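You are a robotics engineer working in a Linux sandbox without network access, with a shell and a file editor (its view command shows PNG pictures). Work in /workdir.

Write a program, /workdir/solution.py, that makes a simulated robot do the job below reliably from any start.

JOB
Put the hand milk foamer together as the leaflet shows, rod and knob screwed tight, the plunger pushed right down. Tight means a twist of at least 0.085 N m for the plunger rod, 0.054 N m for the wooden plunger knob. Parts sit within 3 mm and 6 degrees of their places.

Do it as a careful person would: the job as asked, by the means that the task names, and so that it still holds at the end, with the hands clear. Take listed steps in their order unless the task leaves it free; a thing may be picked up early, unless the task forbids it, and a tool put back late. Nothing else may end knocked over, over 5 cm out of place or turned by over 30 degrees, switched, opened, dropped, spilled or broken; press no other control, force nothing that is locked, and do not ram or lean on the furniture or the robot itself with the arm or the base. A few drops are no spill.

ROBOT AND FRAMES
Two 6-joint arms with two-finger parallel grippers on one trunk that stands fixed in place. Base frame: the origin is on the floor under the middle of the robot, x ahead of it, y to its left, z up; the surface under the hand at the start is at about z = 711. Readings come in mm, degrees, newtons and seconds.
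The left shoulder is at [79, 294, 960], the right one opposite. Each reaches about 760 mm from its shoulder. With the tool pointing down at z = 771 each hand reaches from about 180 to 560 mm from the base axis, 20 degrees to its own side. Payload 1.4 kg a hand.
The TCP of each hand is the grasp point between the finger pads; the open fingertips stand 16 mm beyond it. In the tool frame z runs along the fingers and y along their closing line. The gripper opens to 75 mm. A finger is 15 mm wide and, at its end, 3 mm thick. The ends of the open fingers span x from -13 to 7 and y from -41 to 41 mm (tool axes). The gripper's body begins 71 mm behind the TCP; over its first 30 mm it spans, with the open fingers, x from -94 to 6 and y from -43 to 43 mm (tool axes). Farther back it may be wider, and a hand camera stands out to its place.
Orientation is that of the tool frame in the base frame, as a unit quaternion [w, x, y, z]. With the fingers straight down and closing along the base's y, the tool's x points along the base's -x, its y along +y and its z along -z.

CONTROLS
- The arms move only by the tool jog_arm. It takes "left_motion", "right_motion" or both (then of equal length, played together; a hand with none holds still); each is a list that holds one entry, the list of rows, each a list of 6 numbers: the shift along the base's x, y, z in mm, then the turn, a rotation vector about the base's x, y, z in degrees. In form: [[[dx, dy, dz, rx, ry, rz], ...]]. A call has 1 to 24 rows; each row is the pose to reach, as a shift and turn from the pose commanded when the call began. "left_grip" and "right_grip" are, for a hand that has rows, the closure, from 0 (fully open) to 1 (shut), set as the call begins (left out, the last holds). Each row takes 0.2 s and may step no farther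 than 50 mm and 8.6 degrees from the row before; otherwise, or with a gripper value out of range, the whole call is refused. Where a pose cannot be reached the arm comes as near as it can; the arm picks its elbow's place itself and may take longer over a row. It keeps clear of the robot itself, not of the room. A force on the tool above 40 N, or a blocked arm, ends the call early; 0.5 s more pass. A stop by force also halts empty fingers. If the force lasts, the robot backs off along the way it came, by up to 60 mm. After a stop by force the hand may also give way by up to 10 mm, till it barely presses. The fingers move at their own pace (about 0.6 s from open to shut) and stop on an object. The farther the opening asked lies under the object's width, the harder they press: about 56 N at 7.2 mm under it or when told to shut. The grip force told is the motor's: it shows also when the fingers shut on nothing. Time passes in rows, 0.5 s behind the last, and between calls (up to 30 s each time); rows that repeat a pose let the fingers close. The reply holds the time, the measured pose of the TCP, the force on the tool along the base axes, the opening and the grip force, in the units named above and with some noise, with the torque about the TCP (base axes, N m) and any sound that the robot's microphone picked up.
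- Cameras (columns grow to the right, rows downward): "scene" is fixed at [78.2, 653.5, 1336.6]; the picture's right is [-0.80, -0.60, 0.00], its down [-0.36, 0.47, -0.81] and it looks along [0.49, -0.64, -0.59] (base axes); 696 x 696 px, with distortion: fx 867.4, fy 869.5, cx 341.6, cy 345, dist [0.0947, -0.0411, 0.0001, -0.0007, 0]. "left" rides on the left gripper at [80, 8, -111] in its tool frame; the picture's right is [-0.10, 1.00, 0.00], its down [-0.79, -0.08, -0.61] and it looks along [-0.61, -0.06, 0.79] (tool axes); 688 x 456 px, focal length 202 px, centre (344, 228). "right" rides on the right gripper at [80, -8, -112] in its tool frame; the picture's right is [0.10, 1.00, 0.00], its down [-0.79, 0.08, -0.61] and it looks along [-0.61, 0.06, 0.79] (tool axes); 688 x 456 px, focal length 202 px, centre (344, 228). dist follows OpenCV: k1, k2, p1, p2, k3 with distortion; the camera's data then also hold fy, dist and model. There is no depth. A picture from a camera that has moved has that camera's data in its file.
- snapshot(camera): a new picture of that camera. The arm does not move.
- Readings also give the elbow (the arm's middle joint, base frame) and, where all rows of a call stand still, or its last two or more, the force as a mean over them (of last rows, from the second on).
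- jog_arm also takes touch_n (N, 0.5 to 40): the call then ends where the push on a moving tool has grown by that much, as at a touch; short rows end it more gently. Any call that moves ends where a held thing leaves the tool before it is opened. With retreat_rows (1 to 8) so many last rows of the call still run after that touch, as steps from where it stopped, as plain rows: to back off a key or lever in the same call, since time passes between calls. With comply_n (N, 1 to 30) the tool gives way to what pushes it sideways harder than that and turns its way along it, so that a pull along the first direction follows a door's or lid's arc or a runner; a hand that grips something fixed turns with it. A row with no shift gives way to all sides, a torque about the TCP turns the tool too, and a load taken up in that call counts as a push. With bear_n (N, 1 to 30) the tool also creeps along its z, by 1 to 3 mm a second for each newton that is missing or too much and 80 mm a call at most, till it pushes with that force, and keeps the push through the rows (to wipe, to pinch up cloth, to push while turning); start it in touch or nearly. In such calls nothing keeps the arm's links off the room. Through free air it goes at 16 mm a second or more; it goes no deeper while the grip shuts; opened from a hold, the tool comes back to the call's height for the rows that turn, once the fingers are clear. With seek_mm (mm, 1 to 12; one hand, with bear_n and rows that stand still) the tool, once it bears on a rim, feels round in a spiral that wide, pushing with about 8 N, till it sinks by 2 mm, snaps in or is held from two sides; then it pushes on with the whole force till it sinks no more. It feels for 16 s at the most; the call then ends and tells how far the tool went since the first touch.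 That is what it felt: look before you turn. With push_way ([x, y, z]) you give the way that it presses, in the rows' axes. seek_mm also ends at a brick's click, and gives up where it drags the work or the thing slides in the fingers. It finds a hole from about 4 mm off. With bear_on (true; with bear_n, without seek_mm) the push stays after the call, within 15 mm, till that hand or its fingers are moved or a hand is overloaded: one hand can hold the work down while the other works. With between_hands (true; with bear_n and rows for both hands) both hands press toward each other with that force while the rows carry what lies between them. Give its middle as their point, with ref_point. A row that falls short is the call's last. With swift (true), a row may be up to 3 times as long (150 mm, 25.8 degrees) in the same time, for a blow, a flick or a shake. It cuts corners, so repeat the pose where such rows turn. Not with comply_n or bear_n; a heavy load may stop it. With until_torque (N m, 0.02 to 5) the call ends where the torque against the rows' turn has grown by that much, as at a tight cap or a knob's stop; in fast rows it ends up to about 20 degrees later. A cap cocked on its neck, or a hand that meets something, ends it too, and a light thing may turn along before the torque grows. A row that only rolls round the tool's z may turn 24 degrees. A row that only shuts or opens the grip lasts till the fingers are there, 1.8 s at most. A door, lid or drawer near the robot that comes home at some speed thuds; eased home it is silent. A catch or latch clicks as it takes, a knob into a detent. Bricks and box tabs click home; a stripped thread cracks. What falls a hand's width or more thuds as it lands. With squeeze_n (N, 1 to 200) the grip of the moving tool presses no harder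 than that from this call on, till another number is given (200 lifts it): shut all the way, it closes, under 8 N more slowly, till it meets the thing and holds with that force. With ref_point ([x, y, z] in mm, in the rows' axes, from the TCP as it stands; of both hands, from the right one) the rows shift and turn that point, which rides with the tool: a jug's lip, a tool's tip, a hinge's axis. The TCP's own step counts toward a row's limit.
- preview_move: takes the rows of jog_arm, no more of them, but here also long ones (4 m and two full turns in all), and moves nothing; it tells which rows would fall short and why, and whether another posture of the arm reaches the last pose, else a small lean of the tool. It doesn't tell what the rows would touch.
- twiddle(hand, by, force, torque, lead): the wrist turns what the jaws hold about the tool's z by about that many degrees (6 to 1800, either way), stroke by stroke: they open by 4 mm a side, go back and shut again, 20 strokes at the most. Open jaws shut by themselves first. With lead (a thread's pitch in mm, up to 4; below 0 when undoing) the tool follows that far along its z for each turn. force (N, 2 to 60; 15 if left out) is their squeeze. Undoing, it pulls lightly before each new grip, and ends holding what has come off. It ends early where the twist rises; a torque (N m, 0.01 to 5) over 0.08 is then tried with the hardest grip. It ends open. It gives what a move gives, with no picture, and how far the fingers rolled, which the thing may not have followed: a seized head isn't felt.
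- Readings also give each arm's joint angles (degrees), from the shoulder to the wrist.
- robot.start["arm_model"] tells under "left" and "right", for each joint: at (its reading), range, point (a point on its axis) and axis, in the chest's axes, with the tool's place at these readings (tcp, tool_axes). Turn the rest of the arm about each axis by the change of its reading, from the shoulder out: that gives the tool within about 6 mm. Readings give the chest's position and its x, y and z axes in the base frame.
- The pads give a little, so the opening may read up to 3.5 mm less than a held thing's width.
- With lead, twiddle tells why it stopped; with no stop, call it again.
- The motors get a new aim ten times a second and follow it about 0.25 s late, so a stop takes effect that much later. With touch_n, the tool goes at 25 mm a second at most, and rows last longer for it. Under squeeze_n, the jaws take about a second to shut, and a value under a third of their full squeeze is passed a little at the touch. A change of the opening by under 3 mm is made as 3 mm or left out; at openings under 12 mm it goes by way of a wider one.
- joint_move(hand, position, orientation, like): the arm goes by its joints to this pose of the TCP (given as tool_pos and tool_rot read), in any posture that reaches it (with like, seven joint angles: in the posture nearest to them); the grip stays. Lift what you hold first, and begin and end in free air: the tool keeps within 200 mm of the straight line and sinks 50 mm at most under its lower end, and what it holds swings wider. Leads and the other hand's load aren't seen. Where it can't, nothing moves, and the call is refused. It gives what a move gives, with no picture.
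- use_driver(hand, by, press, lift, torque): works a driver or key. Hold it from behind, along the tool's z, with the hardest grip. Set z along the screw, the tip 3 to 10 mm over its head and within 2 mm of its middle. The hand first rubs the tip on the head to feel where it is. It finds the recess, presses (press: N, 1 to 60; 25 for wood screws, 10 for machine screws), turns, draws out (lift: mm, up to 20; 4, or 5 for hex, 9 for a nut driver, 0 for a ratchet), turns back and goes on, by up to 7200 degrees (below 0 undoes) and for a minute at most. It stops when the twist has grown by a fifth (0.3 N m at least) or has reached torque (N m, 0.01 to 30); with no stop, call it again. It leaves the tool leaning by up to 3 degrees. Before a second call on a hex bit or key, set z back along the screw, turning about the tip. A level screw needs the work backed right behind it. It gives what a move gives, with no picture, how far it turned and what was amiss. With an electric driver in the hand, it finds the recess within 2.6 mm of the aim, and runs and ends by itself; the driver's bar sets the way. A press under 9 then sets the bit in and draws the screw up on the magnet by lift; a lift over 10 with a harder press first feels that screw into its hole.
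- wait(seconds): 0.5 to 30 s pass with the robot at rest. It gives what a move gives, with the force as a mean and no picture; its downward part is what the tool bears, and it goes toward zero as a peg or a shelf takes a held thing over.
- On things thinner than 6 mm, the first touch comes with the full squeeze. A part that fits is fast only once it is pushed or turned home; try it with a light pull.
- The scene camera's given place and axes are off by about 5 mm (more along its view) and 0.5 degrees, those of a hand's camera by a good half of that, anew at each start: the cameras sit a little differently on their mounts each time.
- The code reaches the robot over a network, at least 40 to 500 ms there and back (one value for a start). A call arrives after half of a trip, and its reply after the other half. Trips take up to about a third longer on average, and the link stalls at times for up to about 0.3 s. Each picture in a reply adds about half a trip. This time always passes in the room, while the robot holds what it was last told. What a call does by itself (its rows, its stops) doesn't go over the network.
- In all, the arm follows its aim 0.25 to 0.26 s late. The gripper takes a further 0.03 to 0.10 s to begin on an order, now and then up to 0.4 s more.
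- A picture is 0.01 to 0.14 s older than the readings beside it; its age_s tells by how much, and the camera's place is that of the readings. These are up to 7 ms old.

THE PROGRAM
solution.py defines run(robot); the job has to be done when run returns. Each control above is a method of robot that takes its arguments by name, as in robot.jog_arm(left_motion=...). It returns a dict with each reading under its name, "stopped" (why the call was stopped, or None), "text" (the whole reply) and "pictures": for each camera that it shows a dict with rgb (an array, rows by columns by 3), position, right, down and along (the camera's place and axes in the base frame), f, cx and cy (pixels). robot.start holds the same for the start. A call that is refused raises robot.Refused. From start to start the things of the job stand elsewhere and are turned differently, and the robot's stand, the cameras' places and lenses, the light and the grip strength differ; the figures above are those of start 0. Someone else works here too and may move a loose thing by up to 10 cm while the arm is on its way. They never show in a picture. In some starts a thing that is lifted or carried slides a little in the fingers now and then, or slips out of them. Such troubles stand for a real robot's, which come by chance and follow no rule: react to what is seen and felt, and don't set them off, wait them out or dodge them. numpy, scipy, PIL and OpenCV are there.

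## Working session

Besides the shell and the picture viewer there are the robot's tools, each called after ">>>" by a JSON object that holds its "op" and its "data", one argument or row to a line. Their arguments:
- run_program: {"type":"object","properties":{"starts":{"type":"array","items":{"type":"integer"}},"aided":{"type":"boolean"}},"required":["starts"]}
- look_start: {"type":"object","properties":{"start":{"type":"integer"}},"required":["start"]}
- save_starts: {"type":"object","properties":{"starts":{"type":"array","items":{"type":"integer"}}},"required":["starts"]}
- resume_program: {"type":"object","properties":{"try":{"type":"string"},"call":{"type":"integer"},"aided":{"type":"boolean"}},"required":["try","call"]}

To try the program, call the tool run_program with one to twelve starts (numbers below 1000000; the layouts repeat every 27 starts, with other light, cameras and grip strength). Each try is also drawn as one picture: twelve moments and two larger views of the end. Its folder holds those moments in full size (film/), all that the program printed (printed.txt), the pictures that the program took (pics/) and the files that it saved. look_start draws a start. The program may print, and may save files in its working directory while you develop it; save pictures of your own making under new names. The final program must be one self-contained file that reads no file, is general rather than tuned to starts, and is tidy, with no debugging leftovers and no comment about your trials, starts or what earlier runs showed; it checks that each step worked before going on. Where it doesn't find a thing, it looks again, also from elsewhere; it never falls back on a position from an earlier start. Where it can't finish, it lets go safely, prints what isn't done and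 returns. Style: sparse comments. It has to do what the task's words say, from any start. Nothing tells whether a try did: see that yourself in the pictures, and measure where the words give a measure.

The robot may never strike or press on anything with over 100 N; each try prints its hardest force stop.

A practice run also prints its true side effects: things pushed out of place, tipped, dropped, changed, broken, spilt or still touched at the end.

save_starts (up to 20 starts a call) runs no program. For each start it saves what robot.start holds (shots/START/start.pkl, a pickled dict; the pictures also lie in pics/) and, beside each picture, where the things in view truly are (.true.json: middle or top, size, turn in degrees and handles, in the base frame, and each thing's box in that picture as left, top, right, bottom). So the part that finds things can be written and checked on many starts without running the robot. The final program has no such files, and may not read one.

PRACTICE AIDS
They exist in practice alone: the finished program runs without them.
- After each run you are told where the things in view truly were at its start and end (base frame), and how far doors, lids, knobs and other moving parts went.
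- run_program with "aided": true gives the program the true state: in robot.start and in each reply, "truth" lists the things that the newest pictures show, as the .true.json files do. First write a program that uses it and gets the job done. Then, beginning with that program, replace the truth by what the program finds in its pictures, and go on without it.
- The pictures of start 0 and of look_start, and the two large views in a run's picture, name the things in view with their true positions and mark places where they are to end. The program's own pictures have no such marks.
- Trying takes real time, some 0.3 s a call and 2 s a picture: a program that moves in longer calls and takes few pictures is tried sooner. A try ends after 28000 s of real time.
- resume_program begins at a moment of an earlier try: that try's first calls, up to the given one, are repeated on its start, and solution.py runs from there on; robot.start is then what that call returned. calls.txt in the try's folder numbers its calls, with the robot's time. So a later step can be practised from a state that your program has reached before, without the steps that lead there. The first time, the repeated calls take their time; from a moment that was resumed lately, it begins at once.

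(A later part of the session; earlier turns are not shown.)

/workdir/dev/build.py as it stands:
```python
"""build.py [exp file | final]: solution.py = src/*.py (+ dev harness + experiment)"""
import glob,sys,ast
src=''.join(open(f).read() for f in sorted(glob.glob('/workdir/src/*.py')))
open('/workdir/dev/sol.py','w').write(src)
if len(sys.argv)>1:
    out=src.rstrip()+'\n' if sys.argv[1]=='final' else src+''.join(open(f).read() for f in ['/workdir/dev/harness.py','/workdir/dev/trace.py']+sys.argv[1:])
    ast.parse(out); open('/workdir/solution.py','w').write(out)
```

```bash
cd /workdir && cat src/b_vision* && sed -n 1,344p src/a_geometry.py | sed -n 60,344p
```

```text
# ---------------------------------------------------------------- pictures

FULL = 60
FINGER_INNER = np.array([[-5.88, 0, 13.5], [-10.59, 0, 8.5], [-18.94, 0, -1.5], [-28.35, 0, -16.5], [-38.11, 0, -31.5],
                         [-48.91, 0, -46.5]])
FINGER_OUTER = np.array([[6.5, 2.9, 12.5], [6.5, 4.54, 3.5], [6.5, 7.18, -11.5], [6.5, 13.33, -26.5],
                         [6.5, 19.66, -41.5], [6.5, 23.69, -51.5]])
FINGER_HULL = np.vstack([FINGER_INNER, FINGER_OUTER,
                         [[-6, 0, 15], [6.5, 0, 15], [6.5, 3, 15], [6.5, 0, -62], [6.5, 26, -58], [-60, 0, -58]]])
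PALM_HULL = box_points((-94, -2), (-44, 44), (-61, -88))
MOTOR_HULL = box_points((-44, -14), (-27, 27), (-90, -200))


def both_fingers(points, width):
    one = points + [0, width / 2, 0]
    return one, one * [1, -1, 1]


def finger_outline(width):
    rows = []
    for number, chain in enumerate(both_fingers(FINGER_INNER, width) + both_fingers(FINGER_OUTER, width)):
        for a, b in zip(chain, chain[1:]):
            rows += [[*(a + t * (b - a)), *unit(b - a), number] for t in (np.arange(6) + 0.5) / 6]
    return np.array(rows)


def sample(image, u):
    u = u.astype(np.float32)
    values = cv2.remap(image, u[..., 0], u[..., 1], cv2.INTER_CUBIC, borderMode=cv2.BORDER_REPLICATE)
    return values.reshape(*u.shape[:2], -1)


def directed(look):
    """Eight maps, up to FULL, of how much more like an edge each pixel looks in one direction than across it."""
    maps = [np.int8(FULL * look(float(np.cos(az)), float(np.sin(az)))) for az in np.arange(8) * np.pi / 8]
    return [np.int8(one - np.float32(0.8) * maps[i - 4]) for i, one in enumerate(maps)]


def edge_maps(image, cap):
    gx, gy = (cv2.Sobel(image, -1, i, 1 - i, scale=0.125).reshape(image.shape) for i in (1, 0))
    xx, xy, yy = (np.einsum('ijk,ijk->ij', a, b) for a, b in ((gx, gx), (gx, gy), (gy, gy)))
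    return directed(lambda c, s: 1 - cap * cap / (c * c * xx + 2 * c * s * xy + s * s * yy + cap * cap))


def line_maps(grey, cap):
    """The like for thin dark lines, which count double."""
    def look(c, s):
        sides = [cv2.warpAffine(grey, np.c_[np.eye(2), [d * c, d * s]], grey.shape[::-1]) for d in (-2, 2)]
        dip = np.maximum(cv2.GaussianBlur(np.minimum(*sides) - grey, (0, 0), 0.7), 0)
        return 2 * dip * dip / (dip * dip + cap * cap)

    return directed(look)


class Picture:
    def __init__(self, shot):
        self.rgb = shot['rgb']
        self.f, self.centre = shot['f'], np.array([shot['cx'], shot['cy']]) - 0.5
        self.size = np.array(self.rgb.shape[1::-1])
        level = np.percentile(self.rgb[::4, ::4], 85)
        tone = np.float32(170 * ((self.rgb.astype(np.float32) + 4) / level) ** 0.7)
        self.grey = np.clip(tone.mean(2), 0, 255).astype(np.uint8)
        self.soft = cv2.GaussianBlur(tone, (0, 0), 0.6)
        self.tint = 7 * cv2.GaussianBlur(tone[..., 2] - tone[..., 0], (0, 0), 1.0)[..., None]
        self.noise = 0.6 + 0.33 * np.median(np.abs(cv2.Laplacian(tone[:200, :, 1], -1)))
        self.maps, self.camera = {}, None
        self.free = np.ones(self.rgb.shape[:2], np.uint8)

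    def edges(self, clear, blur):
        """Eight maps of edges; for glass, of the edges of its tint, and eight more of the lines printed on it."""
        if (clear, blur) not in self.maps:
            if blur:
                maps = [np.int8(cv2.GaussianBlur(np.int16(m), (0, 0), blur)) for m in self.edges(clear, 0)]
            elif clear:
                maps = edge_maps(self.tint, 8) + line_maps(self.soft.mean(2), 1.2 * self.noise)
            else:
                maps = edge_maps(self.soft, 8)
            self.maps[clear, blur] = np.array(maps)
        return self.maps[clear, blur]

    def paint(self, name):
        """How well each pixel has that colour, up to FULL."""
        if name not in self.maps:
            rgb = cv2.GaussianBlur(self.rgb.astype(np.float32), (0, 0), 0.6) + 3
            pixels = rgb[::3, ::3].reshape(-1, 3)
            pale = pixels[np.argsort(pixels.min(1))[int(0.8 * len(pixels)):int(0.95 * len(pixels))]]
            red, green, blue = cv2.split(np.log(rgb / np.median(pale, 0)))
            colour = np.array([red - green, blue - green, green])
            for key, limits in PAINTS.items():
                low, high = np.float32(limits)[..., None, None]
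                inside = np.minimum(colour - low, high - colour) / np.float32([0.06, 0.06, 0.4])[:, None, None]
                self.maps[key] = np.uint8(FULL * np.clip(0.5 + inside.min(0), 0, 1))
        return self.maps[name]

    def project(self, X):
        return X[..., :2] / np.maximum(X[..., 2:], 1.0) * self.f + self.centre

    def at(self, image, u, *index):
        col, row = (np.clip(u[..., i] + 0.5, 0, self.size[i] - 1).astype(int) for i in (0, 1))
        return image[(*index, row, col)]

    def shows(self, X):
        return (X[..., 2] > 20) & (self.at(self.free, self.project(X)) > 0)

    def without(self, hulls):
        """The mask of free pixels, less the convex hulls of some point sets."""
        free = self.free.copy()
        for hull in hulls:
            u = np.clip(self.project(hull), -2000, 2000)
            cv2.fillConvexPoly(free, cv2.convexHull(np.int32(np.round(u))), 0)
        return cv2.erode(free, np.ones((3, 3)), borderValue=0)

    def mask_hand(self, mount, width):
        hulls = both_fingers(FINGER_HULL, width) + (PALM_HULL, MOTOR_HULL)
        self.free = cv2.erode(self.without(carry(inverse(mount), hull) for hull in hulls), np.ones((3, 3)))

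    def rate(self, edges, dots, shifts, free):
        """How well edges and coloured dots fit at each shift, and the share in view.
        An edge's number is 1 on glass and 2 for a line printed on glass."""
        def gather(rows, image, *index):
            u = self.project(np.float32(rows[:, :3]) + np.float32(shifts)[:, None])
            shown = self.at(free, u)
            return np.sum(shown * self.at(image, u, *index), 1) / FULL, shown.sum(1)

        along = self.project(edges[:, :3] + 0.01 * edges[:, 3:6]) - self.project(edges[:, :3])
        turn = np.round(np.arctan2(along[:, 0], -along[:, 1]) / np.pi * 8).astype(int) % 8
        total, count = np.zeros(len(shifts)), np.zeros(len(shifts))
        for kind in np.unique(edges[:, 6]):
            pick = edges[:, 6] == kind
            value, shown = gather(edges[pick], self.edges(bool(kind), 0.8), turn[pick] + 8 * (kind == 2))
            total, count = total + value, count + shown
        score, paints = np.maximum(total, 0) / np.maximum(count, 0.4 * len(edges) + 1), np.unique(dots[:, 6])
        for number in paints:
            name = list(PAINTS)[int(number)]
            value, shown = gather(dots[dots[:, 6] == number], self.paint(name))
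            floor = 0.15 * (name == 'glass')
            score *= (floor + (1 - floor) * (value + 1) / (shown + 2)) ** (1 / len(paints))
        return score, count / max(len(edges), 1)

    def find_edges(self, u, n, contour, reach, clear):
        """The offset along n to the likeliest edge or thin line near each point, and its strength over the noise."""
        s = np.arange(-reach - 2, reach + 2.01, 0.5)
        along, line = n[:, ::-1] * [-1, 1], contour < 0
        apart = np.sum(np.square(u[:, None] - u), 2)
        pool = np.exp(-apart / (40 if clear else 10)) * (contour[:, None] == contour) * (n @ n.T > 0.7)
        pool /= pool.sum(1, keepdims=True)

        def strips(image):
            values = sum(sample(image, (u + k * along)[:, None] + s[:, None] * n[:, None]) for k in (-0.6, 0.6)) / 2
            return np.tensordot(pool, values, 1)

        strip = strips(self.tint if clear else self.soft)
        g = norm(strip[:, 4:-2] - strip[:, 2:-4], axis=2)
        if line.any():
            grey = strips(self.soft)[line].mean(2)
            dip = np.minimum(grey[:, :-6], grey[:, 6:]) * 0.5 + (grey[:, :-6] + grey[:, 6:]) * 0.25 - grey[:, 3:-3]
            g[line] = 4 * np.maximum(dip, 0)
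        g /= self.noise
        s = s[3:-3]
        peak = (g[:, 1:-1] >= g[:, :-2]) & (g[:, 1:-1] > g[:, 2:])
        score = peak * g[:, 1:-1] ** 0.7 * np.exp(-0.5 * (s[1:-1] / (0.6 * reach)) ** 2)
        j, i = score.argmax(1) + 1, np.arange(len(u))
        a, b, c = g[i, j - 1], g[i, j], g[i, j + 1]
        found = score.max(1) > 0
        return (s[j] + 0.25 * (a - c) / np.minimum(a - 2 * b + c, -1e-6)) * found, b * found

    def match(self, rows, middle, S, clear=False, floor=0.12):
        """Fits edges (camera frame) whose shift and turn about middle have the covariance S.

        Gives the best shift and turn, the cost (H, g) that the picture puts on them, and the share of edges found."""
        X, T, contour = rows[:, :3], rows[:, 3:6], rows[:, 6]
        line = contour < 0
        slack = np.where(clear & ~line, 2.0, 1.0)

        def view(e):
            R = rot(e[3:])
            Y = (X - middle) @ R.T + middle + e[:3]
            u = self.project(Y)
            n = unit(self.project(Y + 0.01 * T @ R.T) - u)[:, ::-1] * [-1, 1]
            d = self.f / Y[:, 2:] * np.c_[n, -np.sum(n * Y[:, :2], 1) / Y[:, 2]]
            return u, n, np.c_[d, RAD * np.cross(Y - middle - e[:3], d)]

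        e, spread = np.zeros(6), S
        u, n, A = view(e)
        turn = np.round(np.arctan2(n[:, 1], n[:, 0]) / np.pi * 8).astype(int) % 8 + 8 * line
        few = np.arange(0, len(X), 1 + len(X) // 140)
        for _ in range(3):
            values, vectors = np.linalg.eigh(spread)
            root = vectors * np.sqrt(np.maximum(values, 0))
            values, vectors = np.linalg.eigh(root.T @ A.T @ A @ root / len(A))
            pixels, ways = np.sqrt(np.maximum(values, 1e-9)), root @ vectors
            if pixels[-1] < 0.45 or len(few) < 10:
                break
            step = next(s for s in 0.7 * 1.2 ** np.arange(40) if np.prod(2 * (3.2 * pixels // s) + 1) < 9000)
            grid = np.array(list(itertools.product(*(np.arange(-(3.2 * p // step), 3.2 * p // step + 1) * step / p
                                                     for p in pixels))))
            grid = grid[norm(grid, axis=1) < 3.6]
            E = e + grid @ ways.T
            Y = X[few] + E[:, None, :3] + RAD * np.cross(E[:, None, 3:], X[few] - middle)
            score = self.at(self.edges(clear, 0 if step < 1 else int(min(step + 0.5, 4))), self.project(Y), turn[few])
            score = score.mean(1)
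            e = E[np.argmax(score - 0.006 * score.max() * np.sum(grid ** 2, 1))]
            if step < 1:
                break
            spread = ways * np.minimum(1, 0.6 * step / pixels) ** 2 @ ways.T
        for reach in (2.5, 2.0, 1.5, 1.5):
            u, n, A = view(e)
            off, strength = self.find_edges(u, n, contour, reach, clear)
            sd = slack * np.hypot(0.45, 4 / (strength + 1e-3))
            w = (strength > 2) / (1 + (off / (0.3 * reach * slack)) ** 2) ** 2 / sd ** 2
            outward = np.sign(np.sum(n * (u - u.mean(0)), 1)) * ~line
            B = np.c_[A, n, outward]
            H, g = B.T @ (w[:, None] * B), B.T @ (w * (off + A @ e))
            K = H[:6, 6:] @ np.linalg.inv(H[6:, 6:] + np.diag(1 / np.square([floor, floor, 0.6 if clear else 0.2])))
            H, g = H[:6, :6] - K @ H[6:, :6], g[:6] - K @ g[6:]
            e = S @ np.linalg.solve(np.eye(6) + H @ S, g)
        u, n, _ = view(e)
        off, strength = self.find_edges(u, n, contour, 2.0, clear)
        return e, H, g, np.mean((np.abs(off) < 0.75 * slack) & (strength > 3))

    def room_turn(self, R, S):
        """The turn that lines the camera's axes R up with the room's straight edges, and its covariance."""
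        lines = cv2.createLineSegmentDetector(cv2.LSD_REFINE_STD, 0.8).detect(self.grey)[0]
        lines = np.zeros((0, 4)) if lines is None else lines.reshape(-1, 4)
        middle, half = (lines[:, :2] + lines[:, 2:]) / 2, (lines[:, 2:] - lines[:, :2]) / 2
        keep = (norm(half, axis=1) > 11) & (self.at(self.free, middle) > 0)
        middle, half = (middle[keep] - self.centre) / self.f, half[keep]
        length = 2 * norm(half, axis=1)

        def miss(turn):
            axes = (rot(turn) @ R)[None]
            d = unit(axes[..., :2] - middle[:, None] * axes[..., 2:])
            return half[:, None, 0] * d[..., 1] - half[:, None, 1] * d[..., 0]

        spans = [np.arange(-n, n + 1) * 1.5 for n in np.minimum(3 * np.sqrt(np.diag(S)), 10) // 1.5]
        turn = np.array(max(itertools.product(*spans), key=lambda t: length @ np.exp(
            -0.5 * (np.abs(miss(t)).min(1) / (length / 2) / RAD) ** 2)))
        for slack in (1.2, 0.8, 0.5, 0.3, 0.2, 0.2):
            r = miss(turn)
            pick = np.arange(len(r)), np.abs(r).argmin(1)
            J = np.stack([(miss(turn + 0.01 * d) - r)[pick] / 0.01 for d in np.eye(3)], 1)
            sd = np.hypot(0.1 + 0.5 / np.sqrt(length), slack * RAD * length / 4)
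            w = 1 / sd ** 2 / (1 + (r[pick] / sd / 2) ** 2) ** 2
            H = J.T @ (w[:, None] * J) + np.eye(3) / 25
            turn = turn - np.linalg.solve(H, J.T @ (w * r[pick]))
        return turn, 4 * np.linalg.inv(H) + 0.12 ** 2 * np.eye(3)

def inverse(T):
    return frame(-T[:3, 3] @ T[:3, :3], T[:3, :3].T)


def carry(T, points):
    return np.asarray(points, float) @ T[:3, :3].T + T[:3, 3]


def carry_rows(T, rows):
    """Carries rows of point, direction and number."""
    return np.c_[carry(T, rows[:, :3]), rows[:, 3:6] @ T[:3, :3].T, rows[:, 6:]]


def box_points(xs, ys, zs):
    return np.stack(np.meshgrid(xs, ys, zs, indexing='ij'), -1).reshape(-1, 3).astype(float)


def shifted(T, d):
    return frame(T[:3, 3] + d, T[:3, :3])


def turned(T, R, about):
    return frame(about + R @ (T[:3, 3] - about), R @ T[:3, :3])


def attitude(yaw, pitch=0.0):
    """Fingers down, leaning by pitch toward the compass direction yaw; the camera is on the other side."""
    return rot([0, 0, yaw]) @ rot([0, -pitch, 0]) @ np.diag([-1.0, 1.0, -1.0])


def twist_map(R, origin, at):
    """From a small shift and turn about origin, in the axes R, to the shift at a point and the turn."""
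    A = np.zeros((6, 6))
    A[:3, :3] = A[3:, 3:] = R
    A[:3, 3:] = RAD * skew(origin - at) @ R
    return A


# ---------------------------------------------------------------- shapes

# Ranges of the logarithms of red over green, blue over green and green, with the picture's white as 1.
PAINTS = {
    'copper': ((0.24, -3, -3.2), (2, -0.22, 0.2)),
    'wood': ((0.1, -0.55, -2.6), (0.45, -0.1, -0.3)),
    'red': ((0.33, -0.36, -2.3), (2, 0.15, -0.4)),
    'blue': ((-2, 0.15, -1.9), (-0.15, 1.2, 0.2)),
    'green': ((-1.2, -3, -2.6), (-0.1, -0.3, 0.2)),
    'black': ((-0.25, -0.25, -5), (0.25, 0.25, -1.05)),
    'grey': ((-0.1, -0.12, -1.6), (0.1, 0.1, -0.3)),
    'glass': ((-0.3, 0.01, -1.2), (-0.01, 0.3, 0.4)),
}


class Lathe:
    """A round shape. Its profile (r, z) runs anticlockwise; a third entry marks a circle that shows as a crease.
    paint names the sides of the profile that have a colour."""

    def __init__(self, *profile, rings=(), clear=False, **paint):
        self.corner = np.array([p[:2] for p in profile], float)
        self.crease = np.array([len(p) > 2 for p in profile])
        self.side = np.roll(self.corner, -1, 0) - self.corner
        self.normal = unit(self.side[:, ::-1] * [1, -1])
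        self.radius, self.height = self.corner.max(0)
        self.rings, self.clear = rings, clear
        self.drums = [(max(r, r + dr), z, z + dz) for (r, z), (dr, dz) in zip(self.corner, self.side) if dz > 0.1]
        self.dots = np.array([dot for name, sides in paint.items() for i in sides
                              for dot in self.spread(i, list(PAINTS).index(name))]).reshape(-1, 7)

    def spread(self, i, number):
        """Rows of point, normal and the given number, all over one side."""
        count, (out, up) = 1 + int(norm(self.side[i]) / 14), self.normal[i]
        for r, z in self.corner[i] + np.outer((np.arange(count) + 0.5) / count, self.side[i]):
            for az in np.linspace(0, 2 * np.pi, int(np.clip(r, 8, 16)), endpoint=False):
                yield r * np.cos(az), r * np.sin(az), z, out * np.cos(az), out * np.sin(az), up, number

    def patches(self, eye):
        dots = self.dots[np.sum(self.dots[:, 3:6] * unit(eye - self.dots[:, :3]), 1) > 0.3]
        return dots[~self.hides(dots[:, :3], eye)]

    def distance(self, X):
        r = np.hypot(X[:, 0], X[:, 1])
        best = np.inf
        for radius, low, high in self.drums:
            a, b = r - radius, np.maximum(low - X[:, 2], X[:, 2] - high)
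            best = np.minimum(best, np.hypot(np.maximum(a, 0), np.maximum(b, 0)) + np.minimum(np.maximum(a, b), 0))
        return best

    def skin(self):
        az = np.arange(14) * 2 * np.pi / 14
        return [np.array([[r * np.cos(a), r * np.sin(a), z] for a in az
                          for z in np.linspace(low, high, 2 + int((high - low) / 15))]) for r, low, high in self.drums]

    def hides(self, X, eye):
        real = (self.corner[:, 0] > 0) | (self.side[:, 0] != 0)
        a, e, d = self.corner[real], self.side[real], eye - X
        least = 0.6 / norm(d, axis=1, keepdims=True)
        A, B, C = (np.sum(p[:, :2] * q[:, :2], 1, keepdims=True) for p, q in ((d, d), (d, X), (X, X)))
        flat = np.abs(e[:, 1]) < 1e-6
        with np.errstate(all='ignore'):
            t = (a[:, 1] - X[:, 2:]) / d[:, 2:]
            r = np.sqrt(A * t * t + 2 * B * t + C) - a[:, 0]
            hit = flat & (t > least) & (t < 1) & (r * (r - e[:, 0]) < 0)
            slope = e[:, 0] / e[:, 1]
            r0, r1 = a[:, 0] + slope * (X[:, 2:] - a[:, 1]), slope * d[:, 2:]
            qa, qb, qc = A - r1 * r1, B - r0 * r1, C - r0 * r0
            for sign in (1, -1):
                t = (sign * np.sqrt(qb * qb - qa * qc) - qb) / qa
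                z = X[:, 2:] + t * d[:, 2:] - a[:, 1]
                hit |= ~flat & (t > least) & (t < 1) & (z * (z - e[:, 1]) < 0)
        return hit.any(1)

    def outline(self, eye, step):
        """Rows of point, tangent and contour number for the edges seen from eye; thin dark lines count below 0."""
        far, toward = np.hypot(eye[0], eye[1]), np.arctan2(eye[1], eye[0])

        def circle(r, z, number):
            az = np.linspace(0, 2 * np.pi, max(10, int(2 * np.pi * r / step)), endpoint=False)
            c, s, o = np.cos(az), np.sin(az), 0 * az
            return np.c_[r * c, r * s, o + z, -s, c, o, o + number], far * np.cos(az - toward) - r

        rows = []
        for i, ((r, z), e, n) in enumerate(zip(self.corner, self.side, self.normal)):
            if r > 0:
                points, ahead = circle(r, z, i)
                before, after = (m[0] * ahead + m[1] * (eye[2] - z) > 0 for m in (self.normal[i - 1], n))
                convex = self.side[i - 1, 0] * e[1] > self.side[i - 1, 1] * e[0]
                rows.append(points[(before != after) & convex | before & after & self.crease[i]])
            count = int(norm(e) / step)
            if n[0] > 1e-3 and count and abs(r * n[0] - n[1] * (eye[2] - z)) < n[0] * far:
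                half = np.arccos((r * n[0] - n[1] * (eye[2] - z)) / (n[0] * far))
                p = [r, z] + (np.arange(count)[:, None] + 0.5) / count * e
                for az in (toward + half, toward - half):
                    lift = np.array([[np.cos(az), np.sin(az), 0], [0, 0, 1]])
                    rows.append(np.c_[p @ lift, np.tile(unit(e) @ lift, (count, 1)), np.full(count, i + 0.5)])
        rows = np.vstack(rows)
        rows = rows[~self.hides(rows[:, :3], eye)]
        return np.vstack([rows] + [circle(r, z, -1 - i)[0] for i, (r, z) in enumerate(self.rings)])


class Block:
    """A box that is only kept clear of."""

    def __init__(self, low, high):
        self.low, self.high = np.array(low, float), np.array(high, float)

    def distance(self, X):
        d = np.maximum(self.low - X, X - self.high)
        return norm(np.maximum(d, 0), axis=1) + np.minimum(d.max(1), 0)


DISC = (3.25, 0), (26, 0), (26, 5), (22, 5), (21.99, 4, 1), (7.01, 4, 1), (7, 5), (3.25, 5, 1)
SHAPES = {
    'holder': Lathe((0, 0), (33.75, 0), (33.75, 40), (31.7, 40, 1), (31.7, 5), (0, 5), copper=(1, 3)),
    'handle': Lathe((0, 22), (8.3, 22), (8.3, 95), (0, 95), wood=(1,)),
    'lid': Lathe((3.3, 0), (26, 0), (26, 7.7), (30.3, 7.7), (30.3, 10.7), (11, 14.8), (11, 26), (3.3, 26, 1),
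                 copper=(4, 5, 6)),
    'stand': Lathe((0, 0), (22.7, 0), (22.7, 22), (8, 22), (8, 6), (0, 6), black=(1, 2)),
    'rod': Lathe((0, 0), (7, 0), (7, 27.5), (3.1, 30.7), (3.1, 123.3), (2.45, 123.31), (2.45, 133), (0, 133)),
    'red disc': Lathe(*DISC, red=(1, 2), grey=(4,)),
    'black disc': Lathe(*DISC, black=(1, 2), grey=(4,)),
    'spacer': Lathe((3.3, 0), (8.9, 0), (8.9, 10), (3.3, 10, 1), blue=(1, 2)),
    'knob': Lathe((0, 0), (7.65, 0), (13.35, 9.1), (13.35, 17.8), (9.8, 22.7), (0, 25), wood=(2, 3, 4)),
    'plate': Lathe((0, 0), (26, 0), (26, 8.7, 1), (3, 8.7), (3, 37), (0, 37), grey=(1, 2)),
    'beaker': Lathe((0, 0), (30, 0), (30, 115, 1), (0, 115), rings=((30, 50.2), (30, 65.3)), clear=True, glass=(1,)),
}
HANDLE_OUT = 60.0


# ---------------------------------------------------------------- what is known, and how well

class Belief:
    """One Kalman filter over the errors of both arms and the poses of all things."""

    def __init__(self):
        self.x, self.P = np.zeros(0), np.zeros((0, 0))

    def add(self, sd):
        slot = slice(len(self.x), len(self.x) + len(sd))
        self.x, self.P = np.pad(self.x, (0, len(sd))), np.pad(self.P, (0, len(sd)))
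        self.P[slot, slot] = np.diag(np.square(sd))
        return slot

    def fade(self, slot, keep, sd):
        keep = np.broadcast_to(keep, len(sd))
        self.x[slot] *= keep
        self.P[slot] *= keep[:, None]
        self.P[:, slot] *= keep
        self.P[slot, slot] += np.diag(np.square(sd))

    def update(self, J, H, g, narrow=True):
        """Takes in the cost (e H e) / 2 - g e of e = J dx."""
        PJ = self.P @ J.T
        gain = PJ @ np.linalg.inv(np.eye(len(J)) + H @ J @ PJ)
        self.x += gain @ g
        if narrow:
            self.P -= gain @ H @ PJ.T
            self.P = (self.P + self.P.T) / 2


class Body:
    """A thing whose pose is kept relative to its parent: the room (None), a hand or another thing."""

    def __init__(self, belief, name, shape=None):
        self.belief, self.name, self.shape = belief, name, shape
        self.slot = belief.add(np.zeros(6))
        self.parent, self.rest, self.known = None, np.eye(4), False
        self.play, self.match, self.score, self.repeats = np.zeros(6), None, None, 0

    def local(self):
        x = self.belief.x[self.slot]
        return frame(self.rest[:3, 3] + x[:3], rot(x[3:]) @ self.rest[:3, :3])

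    def pose(self):
        return self.parent.pose() @ self.local() if self.parent else self.local()

    def point(self, height=0.0):
        return carry(self.pose(), height * UP)

    def own_map(self, at):
        return twist_map(self.parent.pose()[:3, :3] if self.parent else np.eye(3), self.point(), at)

    def jacobian(self, at):
        J = self.parent.jacobian(at) if self.parent else np.zeros((6, len(self.belief.x)))
        J[:, self.slot] += self.own_map(at)
        return J

    def rides_on(self, other):
        return self is other or self.parent is other or isinstance(self.parent, Body) and self.parent.rides_on(other)

    def root(self):
        return self.parent.root() if isinstance(self.parent, Body) else self

    def put(self, parent, T, sd):
        self.parent, self.rest, self.known, self.play = parent, T, True, np.array(sd, float)
        self.belief.fade(self.slot, 0.0, sd)

    def hand_to(self, parent):
        T, at = self.pose(), self.point()
        J = self.jacobian(at) - (parent.jacobian(at) if parent else 0)
        self.parent, self.rest = parent, inverse(parent.pose()) @ T if parent else T
        self.belief.x[self.slot] = 0
        J = np.linalg.solve(self.own_map(at), J)
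        self.belief.P[self.slot] = J @ self.belief.P
        self.belief.P[:, self.slot] = self.belief.P @ J.T

    def loosen(self, sd, pivot=(0, 0, 0)):
        """Adds doubt, in the parent's axes, about a point of the thing."""
        A = twist_map(np.eye(3), carry(self.local(), pivot), self.local()[:3, 3])
        self.belief.P[self.slot, self.slot] += A @ np.diag(np.square(sd)) @ A.T
        self.repeats = 0

    def jolt(self, amount):
        """It has been touched: it may have shifted on the table, and within the play of each seat under it."""
        if isinstance(self.parent, Body):
            self.belief.fade(self.slot, 0.8, 0.6 * self.play)
            self.parent.jolt(amount)
        else:
            self.loosen([amount, amount, 0, 0, 0, amount])

    def seen_from(self, other):
        return carry(inverse(other.pose()), self.point())

    def tie(self, other, play):
        """Takes in that it lies on the axis of another thing."""
        at = self.point()
        miss = other.point(self.seen_from(other)[2]) - at
        self.belief.update((self.jacobian(at) - other.jacobian(at))[:2], np.eye(2) / play ** 2, miss[:2] / play ** 2)

    def move(self, M):
        """Corrects the pose by the motion M of the room."""
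        T = M @ self.pose()
        self.rest = inverse(self.parent.pose()) @ T if self.parent else T
        self.belief.x[self.slot] = 0

    def settle(self, z, sd):
        """It now stands upright at the height z, near where it was."""
        self.hand_to(None)
        self.rest = frame([*self.rest[:2, 3], z], swing(self.rest[:3, 2], UP) @ self.rest[:3, :3])
        self.belief.fade(self.slot, np.array([1, 1, 0, 0, 0, 1.0]), [sd, sd, 0.1, 0.1, 0.1, sd])

    def doubt(self, other, height=0.0):
        """The covariance of the shift and turn relative to another thing or hand."""
        J = self.jacobian(self.point(height)) - other.jacobian(self.point(height))
        return J @ self.belief.P @ J.T
```

```bash
cd /workdir && cat src/e_finder*; nproc; free -g
```

```text
# ---------------------------------------------------------------- finding things

# Two sets of poses from which the left hand sees the table: position, yaw and pitch. The right hand mirrors them.
LOOKOUTS = ((((400, 230, 960), -15, 25), ((380, 170, 960), -45, 10), ((380, 300, 960), 20, 30)),
            (((440, 300, 950), -35, 15), ((440, 90, 950), -10, 15), ((430, 160, 950), 35, 15)))
PEG_HEIGHT, STAND_FLOOR = 22.0, 6.0
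PLANT = Lathe((0, 0), (56, 0), (56, 90), (30, 90), (30, 250), (75, 250), (75, 380), (100, 380), (100, 620), (0, 620))
PEG = Lathe((0, 0), (6, 0), (6, 32), (0, 32))


class Finder:
    def __init__(self, world):
        self.world, self.calibrated = world, False

    def tour(self, lookouts):
        """Pictures of the whole table, each with the arm and the posture that it was taken at."""
        w, views = self.world, []
        for arm in w.arms:
            w.make_room(arm)
            for (x, y, z), yaw, pitch in lookouts:
                w.travel(arm, frame([x, y * arm.sign, z], attitude(yaw * arm.sign, pitch)), ALOFT)
                views.append((arm, arm.q, arm.picture()))
            if not self.calibrated:
                w.calibrate(arm, [picture for owner, _, picture in views if owner is arm])
        w.park(w.right)
        self.calibrated = True
        self.replay(views, w.snap)
        return views

    def replay(self, views, use):
        now = [(arm, arm.q) for arm in self.world.arms]
        for arm, q, picture in views:
            arm.moved_to(q)
            use(arm, picture=picture)
            picture.maps.clear()
        for arm, q in now:
            arm.moved_to(q)

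    def scan(self, pictures, body, xs, ys, z):
        """The best score for a thing on a grid at the height z, and its place."""
        w = self.world
        spots = box_points(xs, ys, [z]).reshape(len(xs), len(ys), 3)
        total, weight = np.zeros((2, len(xs), len(ys)))
        for picture in pictures:
            free, (score, shown) = w.mask(picture, body), np.zeros((2, len(xs), len(ys)))
            for i, j in itertools.product(range(0, len(xs), 30), range(0, len(ys), 30)):
                cell = np.s_[i:i + 30, j:j + 30]
                X = spots[cell].reshape(-1, 3)
                if picture.shows(carry(inverse(picture.camera), X)).any():
                    rated = w.rate(picture, body, frame(X.mean(0) - body.point()), X - X.mean(0), free)
                    score[cell], shown[cell] = np.reshape(rated, (2, *score[cell].shape))
            shown *= shown > 0.3
            total += shown * (score + cv2.dilate(score, np.ones((5, 5))) * (len(pictures) > 1))
            weight += shown
        merit = (total / np.maximum(weight, 0.6 * min(len(pictures), 3)) / min(len(pictures), 2)).ravel()
        spots = spots.reshape(-1, 3)
        if z < TABLE + 5:
            merit[w.gaps(body, spots) < -8] = 0
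        return merit.max(), spots[merit.argmax()]

    def locate(self, pictures, body, least, near=None):
        """Searches for a thing that stands upright, and puts it there if it scores well enough."""
        w, handle = self.world, self.world['handle']
        low, high, step = np.array([w.front, -480]), np.array([w.back, w.left_end]), 3.0
        if near is not None:
            low, high, step = np.maximum(low, near[:2] - 130), np.minimum(high, near[:2] + 130), 2.0
        xs, ys = (np.arange(a, b, step) for a, b in zip(low, high))
        before = body.known, handle.known
        body.known, handle.known = True, handle.known and body is not handle.parent
        grids = [(xs, ys, TABLE)]
        if 'disc' in body.name:
            grids.append((xs, ys, TABLE + PEG_HEIGHT))
        if body is w['rod']:
            x, y, z = w['stand'].point(STAND_FLOOR)
            grids.append((x + np.arange(-6, 7, 2), y + np.arange(-6, 7, 2), z))
        score, spot = max((self.scan(pictures, body, *grid) for grid in grids), key=lambda found: found[0])
        body.known, handle.known = before
        if score > least:
            body.put(None, frame(spot), [3, 3, 0.1 if spot[2] == TABLE else 0.5, 0.1, 0.1, 3])
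            if body is w['holder']:
                self.find_handle(pictures)
        return score > least

    def find_handle(self, pictures):
        w, cup, handle = self.world, self.world['holder'], self.world['handle']
        handle.put(cup, frame([HANDLE_OUT, 0, 0]), [1, 0.1, 1, 0, 0, 0])
        merit = []
        for angle in range(0, 360, 30):
            move = turned(np.eye(4), rot(angle * UP), cup.point())
            out = (move @ handle.pose() - cup.pose())[:3, 3]
            shifts = np.array([rot(a * UP) @ out - out for a in range(-15, 15, 2)])
            rated = [w.rate(p, handle, move, shifts, p.free) for p in pictures]
            merit += list(sum(score * shown for score, shown in rated) / (0.5 + sum(shown for _, shown in rated)))
        cup.move(turned(np.eye(4), rot((2 * np.argmax(merit) - 15) * UP), cup.point()))

    def find_plant(self, pictures):
        """Finds the potted plant by the near side of its stems."""
        spots = box_points(np.arange(450, 800, 4), np.arange(-500, 500, 4), [TABLE])
        green = count = 0
        for p in pictures:
            X = carry(inverse(p.camera), spots[:, None] + box_points([-12], [0], np.arange(80, 160, 8)))
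            green += np.sum(p.shows(X) * p.at(cv2.GaussianBlur(p.paint('green'), (0, 0), 2), p.project(X)), 1)
            count += p.shows(X).sum(1)
        merit = green / FULL / (count + 10)
        if merit.max() > 0.2:
            self.world.fixtures['plant'] = PLANT, frame(spots[merit.argmax()])

    @staticmethod
    def table_beyond(pictures, line, way):
        """How far the table top goes on from a line of points on it: to the first long edge in the pictures."""
        offsets, votes = np.arange(-8, 130, 2.0), 0
        for p in pictures:
            X = carry(inverse(p.camera), line + offsets[:, None, None] * way)
            grey, shown = sample(p.soft, p.project(X)).mean(2), p.shows(X)
            steps = np.array([np.median(step[both]) if both.sum() > 30 else 0
                              for step, both in zip(grey[3:] - grey[:-3], shown[3:] & shown[:-3])])
            votes += np.clip(steps, -10, 10)
        votes = np.abs(votes)
        return offsets[np.argmax(votes > 0.8 * votes.max())] + 3 if votes.max() > 15 else 0.0

    def find_bounds(self, pictures):
        w = self.world
        corners = np.array([b.point() + side * b.shape.radius for b in w.present() if not b.parent for side in (-1, 1)])
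        (front, right, _), (back, left, _) = corners.min(0), corners.max(0)
        line = np.linspace([front, right - 150, TABLE], [front, left, TABLE], 120)
        w.front = front - self.table_beyond(pictures, line, [-1, 0, 0])
        line = np.linspace([w.front + 10, left, TABLE], [back, left, TABLE], 80)
        w.left_end = left + self.table_beyond(pictures, line, [0, 1, 0])
        w.back = max([back] + [T[0, 3] for _, T in w.fixtures.values()])
        w.fixtures['back'] = Block([0, -600, 0], [100, 600, 300]), frame([w.back + 25, 0, TABLE], rot([0, 15, 0]))

    def find_rest(self):
        w = self.world
        black, red = (w[name].point() * [1, 1, 0] + TABLE * UP for name in ('black disc', 'red disc'))
        board = frame((black + red) / 2, swing(np.array([1.0, 0, 0]), unit(black - red)))
        w.fixtures.update({'rest': (Block([-82, -27, 0], [82, 27, 12]), board),
                           'black peg': (PEG, frame(black)), 'red peg': (PEG, frame(red))})

    def search(self, bodies):
        """Looks all over the table for things, and again from elsewhere for those not found."""
        w = self.world
        for lookouts in LOOKOUTS:
            views = self.tour(lookouts)
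            pictures = [picture for _, _, picture in views]
            if 'plant' not in w.fixtures:
                self.find_plant(pictures)
            for body in bodies:
                if not body.known:
                    self.locate(pictures, body, 0.15)
            self.replay(views, w.look)
            missing = [body.name for body in bodies if not body.known]
            if not missing:
                return pictures
        raise Trouble(f'the {" and the ".join(missing)} cannot be seen standing on the table')

    def survey(self):
        w = self.world
        w['rod'].put(w['stand'], frame(STAND_FLOOR * UP), [0.5, 0.5, 0.3, 1.5, 1.5, 0])
        pictures = self.search([b for b in w.things.values() if b.name not in ('handle', 'rod')])
        self.find_bounds(pictures)
        self.find_rest()

    def find(self, body):
        if not body.root().known:
            self.search([body.root()])

    def confirm(self, arm, body):
        """Looks at a standing thing. Raises Moved if it is not where it was, having found it again if it can."""
        w, root = self.world, body.root()
        for _ in range(2):
            picture = w.look(arm, root)
            if root.score is None or w.match(root) > (FOUND if root.score > SEEN else SURE):
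                return
            root.jolt(2)
        if self.locate([picture], root, max(0.25, 1.3 * root.score), root.point()):
            w.look(arm, root)
        elif root.score > 1.5 * SEEN:
            return
        else:
            root.known = False
        raise Moved(f'the {root.name} is not where it was')

    def confirm_seat(self, body):
        """Sees that a thing sits where it was put; if that is in doubt, also that it stands nowhere else."""
        w, sightings = self.world, []
        nearest = min(w.arms, key=lambda arm: norm(arm.pose()[:3, 3] - body.point()))

        def look(arm, picture):
            w.look(arm, picture=picture)
            sightings.append(w.match(body))

        for _ in range(2):
            self.confirm(nearest, body)
            sightings.append(w.match(body))
            if sightings[-1] > SURE:
                return
            body.jolt(2.5)
        views = self.tour(LOOKOUTS[0])
        self.replay(views, look)
        if sorted(sightings)[-2] < SURE and self.locate([picture for _, _, picture in views], body, 0.25):
            raise Moved(f'the {body.name} has come off')
        if max(sightings) < FOUND:
            raise Trouble(f'the {body.name} cannot be seen in its place')
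2
               total        used        free      shared  buff/cache   available
Mem:               3           0           3           0           0           3
Swap:              0           0           0
```

```bash
cd /workdir && cat dev/crops.py; ls runs | tail -20; python3 dev/crops.py 038_start195 "[204,206,208,210]" 260 120 430 400 3
```

```text
"""crops.py run_dir lo hi step x0 y0 x1 y1 zoom: crops of the hand pictures by call number"""
import glob,os,sys,cv2,numpy as np
d=sys.argv[1]; sel=eval(sys.argv[2]); x0,y0,x1,y1=map(int,sys.argv[3:7]); k=float(sys.argv[7])
fs=[f for f in sorted(glob.glob(f'/workdir/runs/{d}/pics/*.png'),key=lambda f:int(os.path.basename(f).split('_')[0])) if not os.path.basename(f).startswith('000')]
sn=[int(l.split()[0]) for l in open(f'/workdir/runs/{d}/calls.txt') if 'snapshot' in l]
ims=[]
for f,n in zip(fs,sn):
    if n in sel:
        im=cv2.imread(f)[y0:y1,x0:x1][::-1,::-1]; im=np.clip(im*(200/np.percentile(im,90)),0,255).astype(np.uint8)
        im=cv2.resize(im,None,fx=k,fy=k,interpolation=cv2.INTER_CUBIC); cv2.putText(im,str(n),(2,14),0,.5,(0,255,255),1); ims.append(im)
c=max(1,1500//ims[0].shape[1]); ims+=[ims[0]*0]*(-len(ims)%c)
cv2.imwrite('/workdir/view/a.png',np.vstack([np.hstack(ims[i:i+c]) for i in range(0,len(ims),c)])); print(len(ims))
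036_start159
036_start161
037_start123
037_start161
037_start162
037_start163
037_start167
037_start169
037_start171
037_start173
037_start183
038_start190
038_start192
038_start194
038_start195
038_start197
038_start201
038_start205
038_start207
038_start212
2
```

```bash
cd /workdir && python3 dev/crops.py 038_start195 "range(196,216)" 260 140 430 400 2.5
```

```text
9
```

View /workdir/view/a.png

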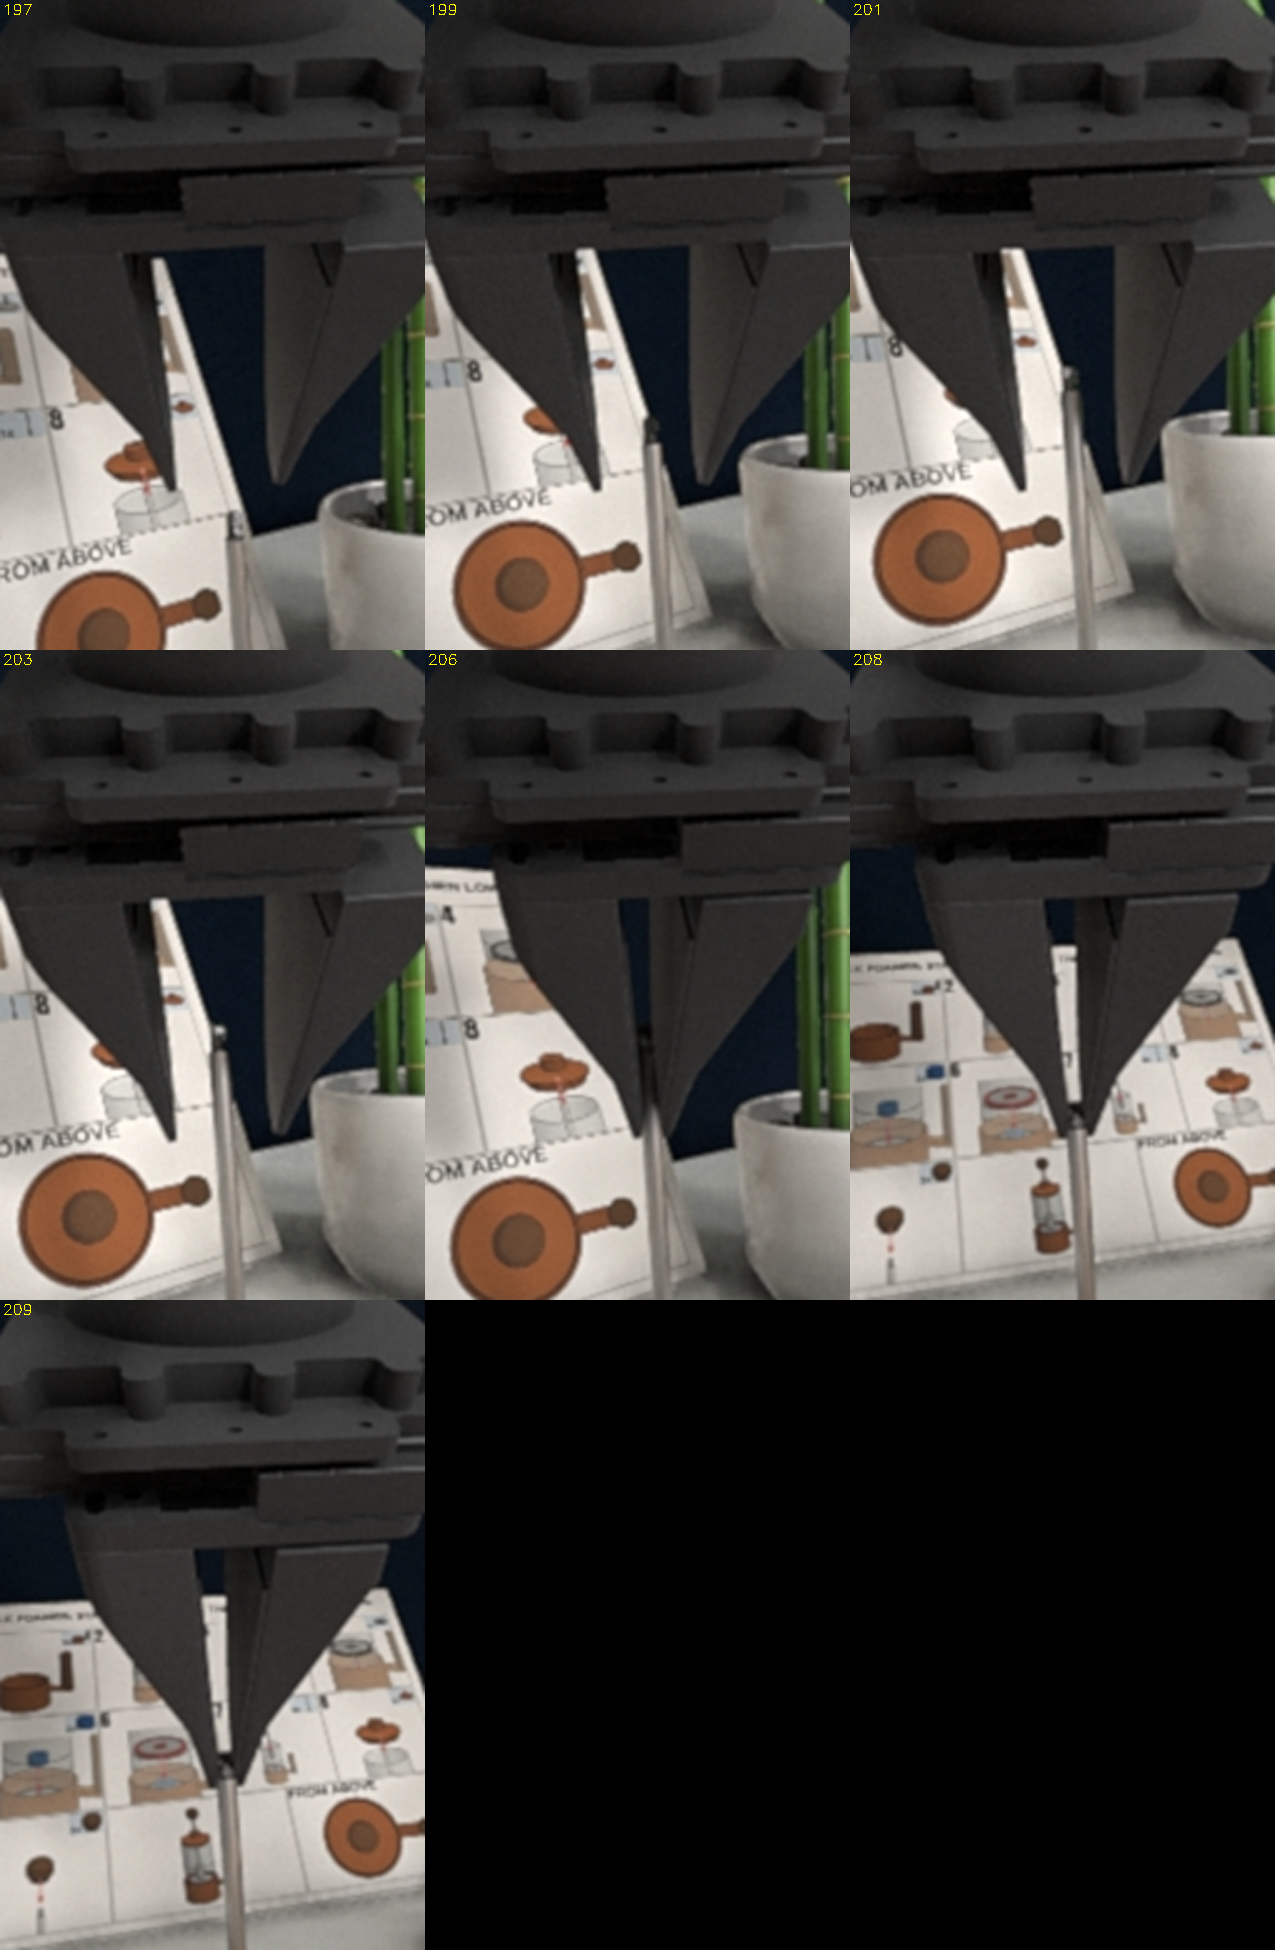

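```bash
cd /workdir; grep -l JUMP runs/03[3-7]*/trace.txt | head -50; grep -h JUMP runs/03[3-7]*/trace.txt | grep -i -E "held|arm|left|right" | head -60
```

```text
runs/033_start1/trace.txt
runs/033_start11/trace.txt
runs/033_start14/trace.txt
runs/033_start19/trace.txt
runs/033_start25/trace.txt
runs/033_start3/trace.txt
runs/033_start5/trace.txt
runs/033_start6/trace.txt
runs/036_start123/trace.txt
runs/036_start135/trace.txt
runs/036_start137/trace.txt
runs/036_start152/trace.txt
runs/036_start155/trace.txt
runs/036_start158/trace.txt
runs/036_start159/trace.txt
runs/036_start161/trace.txt
runs/037_start123/trace.txt
runs/037_start161/trace.txt
runs/037_start162/trace.txt
runs/037_start163/trace.txt
runs/037_start167/trace.txt
runs/037_start169/trace.txt
runs/037_start171/trace.txt
runs/037_start173/trace.txt
runs/037_start183/trace.txt
```

```bash
cd /workdir && cat dev/xa.py; sed -n 1,60p dev/off.py
```

```text
def exp(robot, j=None, first=0):
    j = j or Job(robot)
    for i, (label, step, *args) in list(enumerate(j.steps()))[first:]:
        j.step = i; cp(j, f'{i} {label}')
        trouble = j.attempt(step, *args)
        if trouble: break
    cp(j, 'end'); left = j.attempt(j.leave)
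    print(f'FAILED {label}: {trouble}' if trouble else 'ALL DONE', left or '')
def run(robot): harness(robot, exp, quiet=True)
"""offline helpers: load a saved look, rerun it, draw overlays"""
import glob,json,sys,os
from PIL import Image
os.system('python3 /workdir/dev/build.py')
exec(open('/workdir/dev/sol.py').read()+open('/workdir/dev/harness.py').read())
SAVE_LOOKS=False
def rundir(r): return glob.glob('/workdir/runs/%03d_start%s'%(int(str(r).split(':')[0]),(str(r).split(':')+['*'])[1]))[0]
def shot(r,n,side):
    files=sorted(glob.glob(f'{rundir(r)}/pics/*_{side}.png'),key=lambda f:int(os.path.basename(f).split('_')[0]))
    ns=[e[0] for e in _pk.load(open(rundir(r)+'/log.pkl','rb'))[0] if e[1]=='snapshot' and e[2]['camera']==side]
    f=(files[0] if n==0 else files[len(files)-len(ns)+ns.index(n)])[:-4]; d=json.load(open(f+'.json')); d={k:np.array(v) if isinstance(v,list) else v for k,v in d.items()}
    d['rgb']=np.array(Image.open(f+'.png').convert('RGB')); return d
def looks(r): return sorted((int(os.path.basename(f)[4:].split('_')[0]),f[:-4].split('_')[-1]) for f in glob.glob(rundir(r)+'/look*.pkl'))
def state(r,n,side=None):
    f=glob.glob(f'{rundir(r)}/look{n}_{side or "*"}.pkl')[0]; w,side,n=load_state(f,None)
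    arm=w.left if side=='left' else w.right; p=Picture(shot(r,n,side)); p.mask_hand(arm.mount,arm.width); p.n=n
    return w,arm,p
def overlay(w,arm,p,box=None,k=1,mask=False,dots=True,gain=1):
    x0,y0,x1,y1=box or (0,0,688,456)
    im=np.clip((170*((p.rgb+4.)/np.percentile(p.rgb[::4,::4],85))**.7)*gain,0,255).astype(np.uint8)
    if mask: im=im.copy(); im[p.free==0,2]=160
    M=np.array([[k,0,-k*x0+(k-1)/2],[0,k,-k*y0+(k-1)/2]],float)
    im=cv2.warpAffine(im,M,(int(k*(x1-x0)),int(k*(y1-y0))),flags=cv2.INTER_CUBIC)
    oth=[(b,b.pose()) for b in w.present()]; cam=arm.camera()
    if dots:
      for b,T in oth:
        rows,_=w.edges_of(b,cam,p)
        for u in p.project(rows[:,:3]): cv2.circle(im,tuple(int(v) for v in (M@[*u,1])*16),int(16*(.6 if k<2 else 1)),(0,255,0),-1,cv2.LINE_AA,4)
    return im
def sheet(ims,labels,cols,name='/workdir/view/a.png'):
    ims=[cv2.putText(np.ascontiguousarray(a.copy()),str(l),(5,18),0,0.6,(255,255,0),2) for a,l in zip(ims,labels)]
    H=max(a.shape[0] for a in ims);W=max(a.shape[1] for a in ims)
    ims=[np.pad(a,((0,H-a.shape[0]),(0,W-a.shape[1]),(0,0))) for a in ims]
    while len(ims)%cols: ims.append(ims[0]*0)
    Image.fromarray(np.vstack([np.hstack(ims[i:i+cols]) for i in range(0,len(ims),cols)])).save(name)
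if __name__=='__main__':
    # off.py run n,n,n [zoom] [nodots]
    r=sys.argv[1]; k=float(sys.argv[3]) if len(sys.argv)>3 else 1; ims=[];L=[]
    for n in sys.argv[2].split(','):
        w,arm,p=state(r,int(n)); w.look(arm,p)
        h=int(220/k); box=None if k==1 else (344-h,200-h,344+h,200+h)
        ims.append(overlay(w,arm,p,box,k,mask=k==1,dots=len(sys.argv)<5)[::-1,::-1]);L.append(n)
    sheet(ims,L,2 if k==1 else 3)
```

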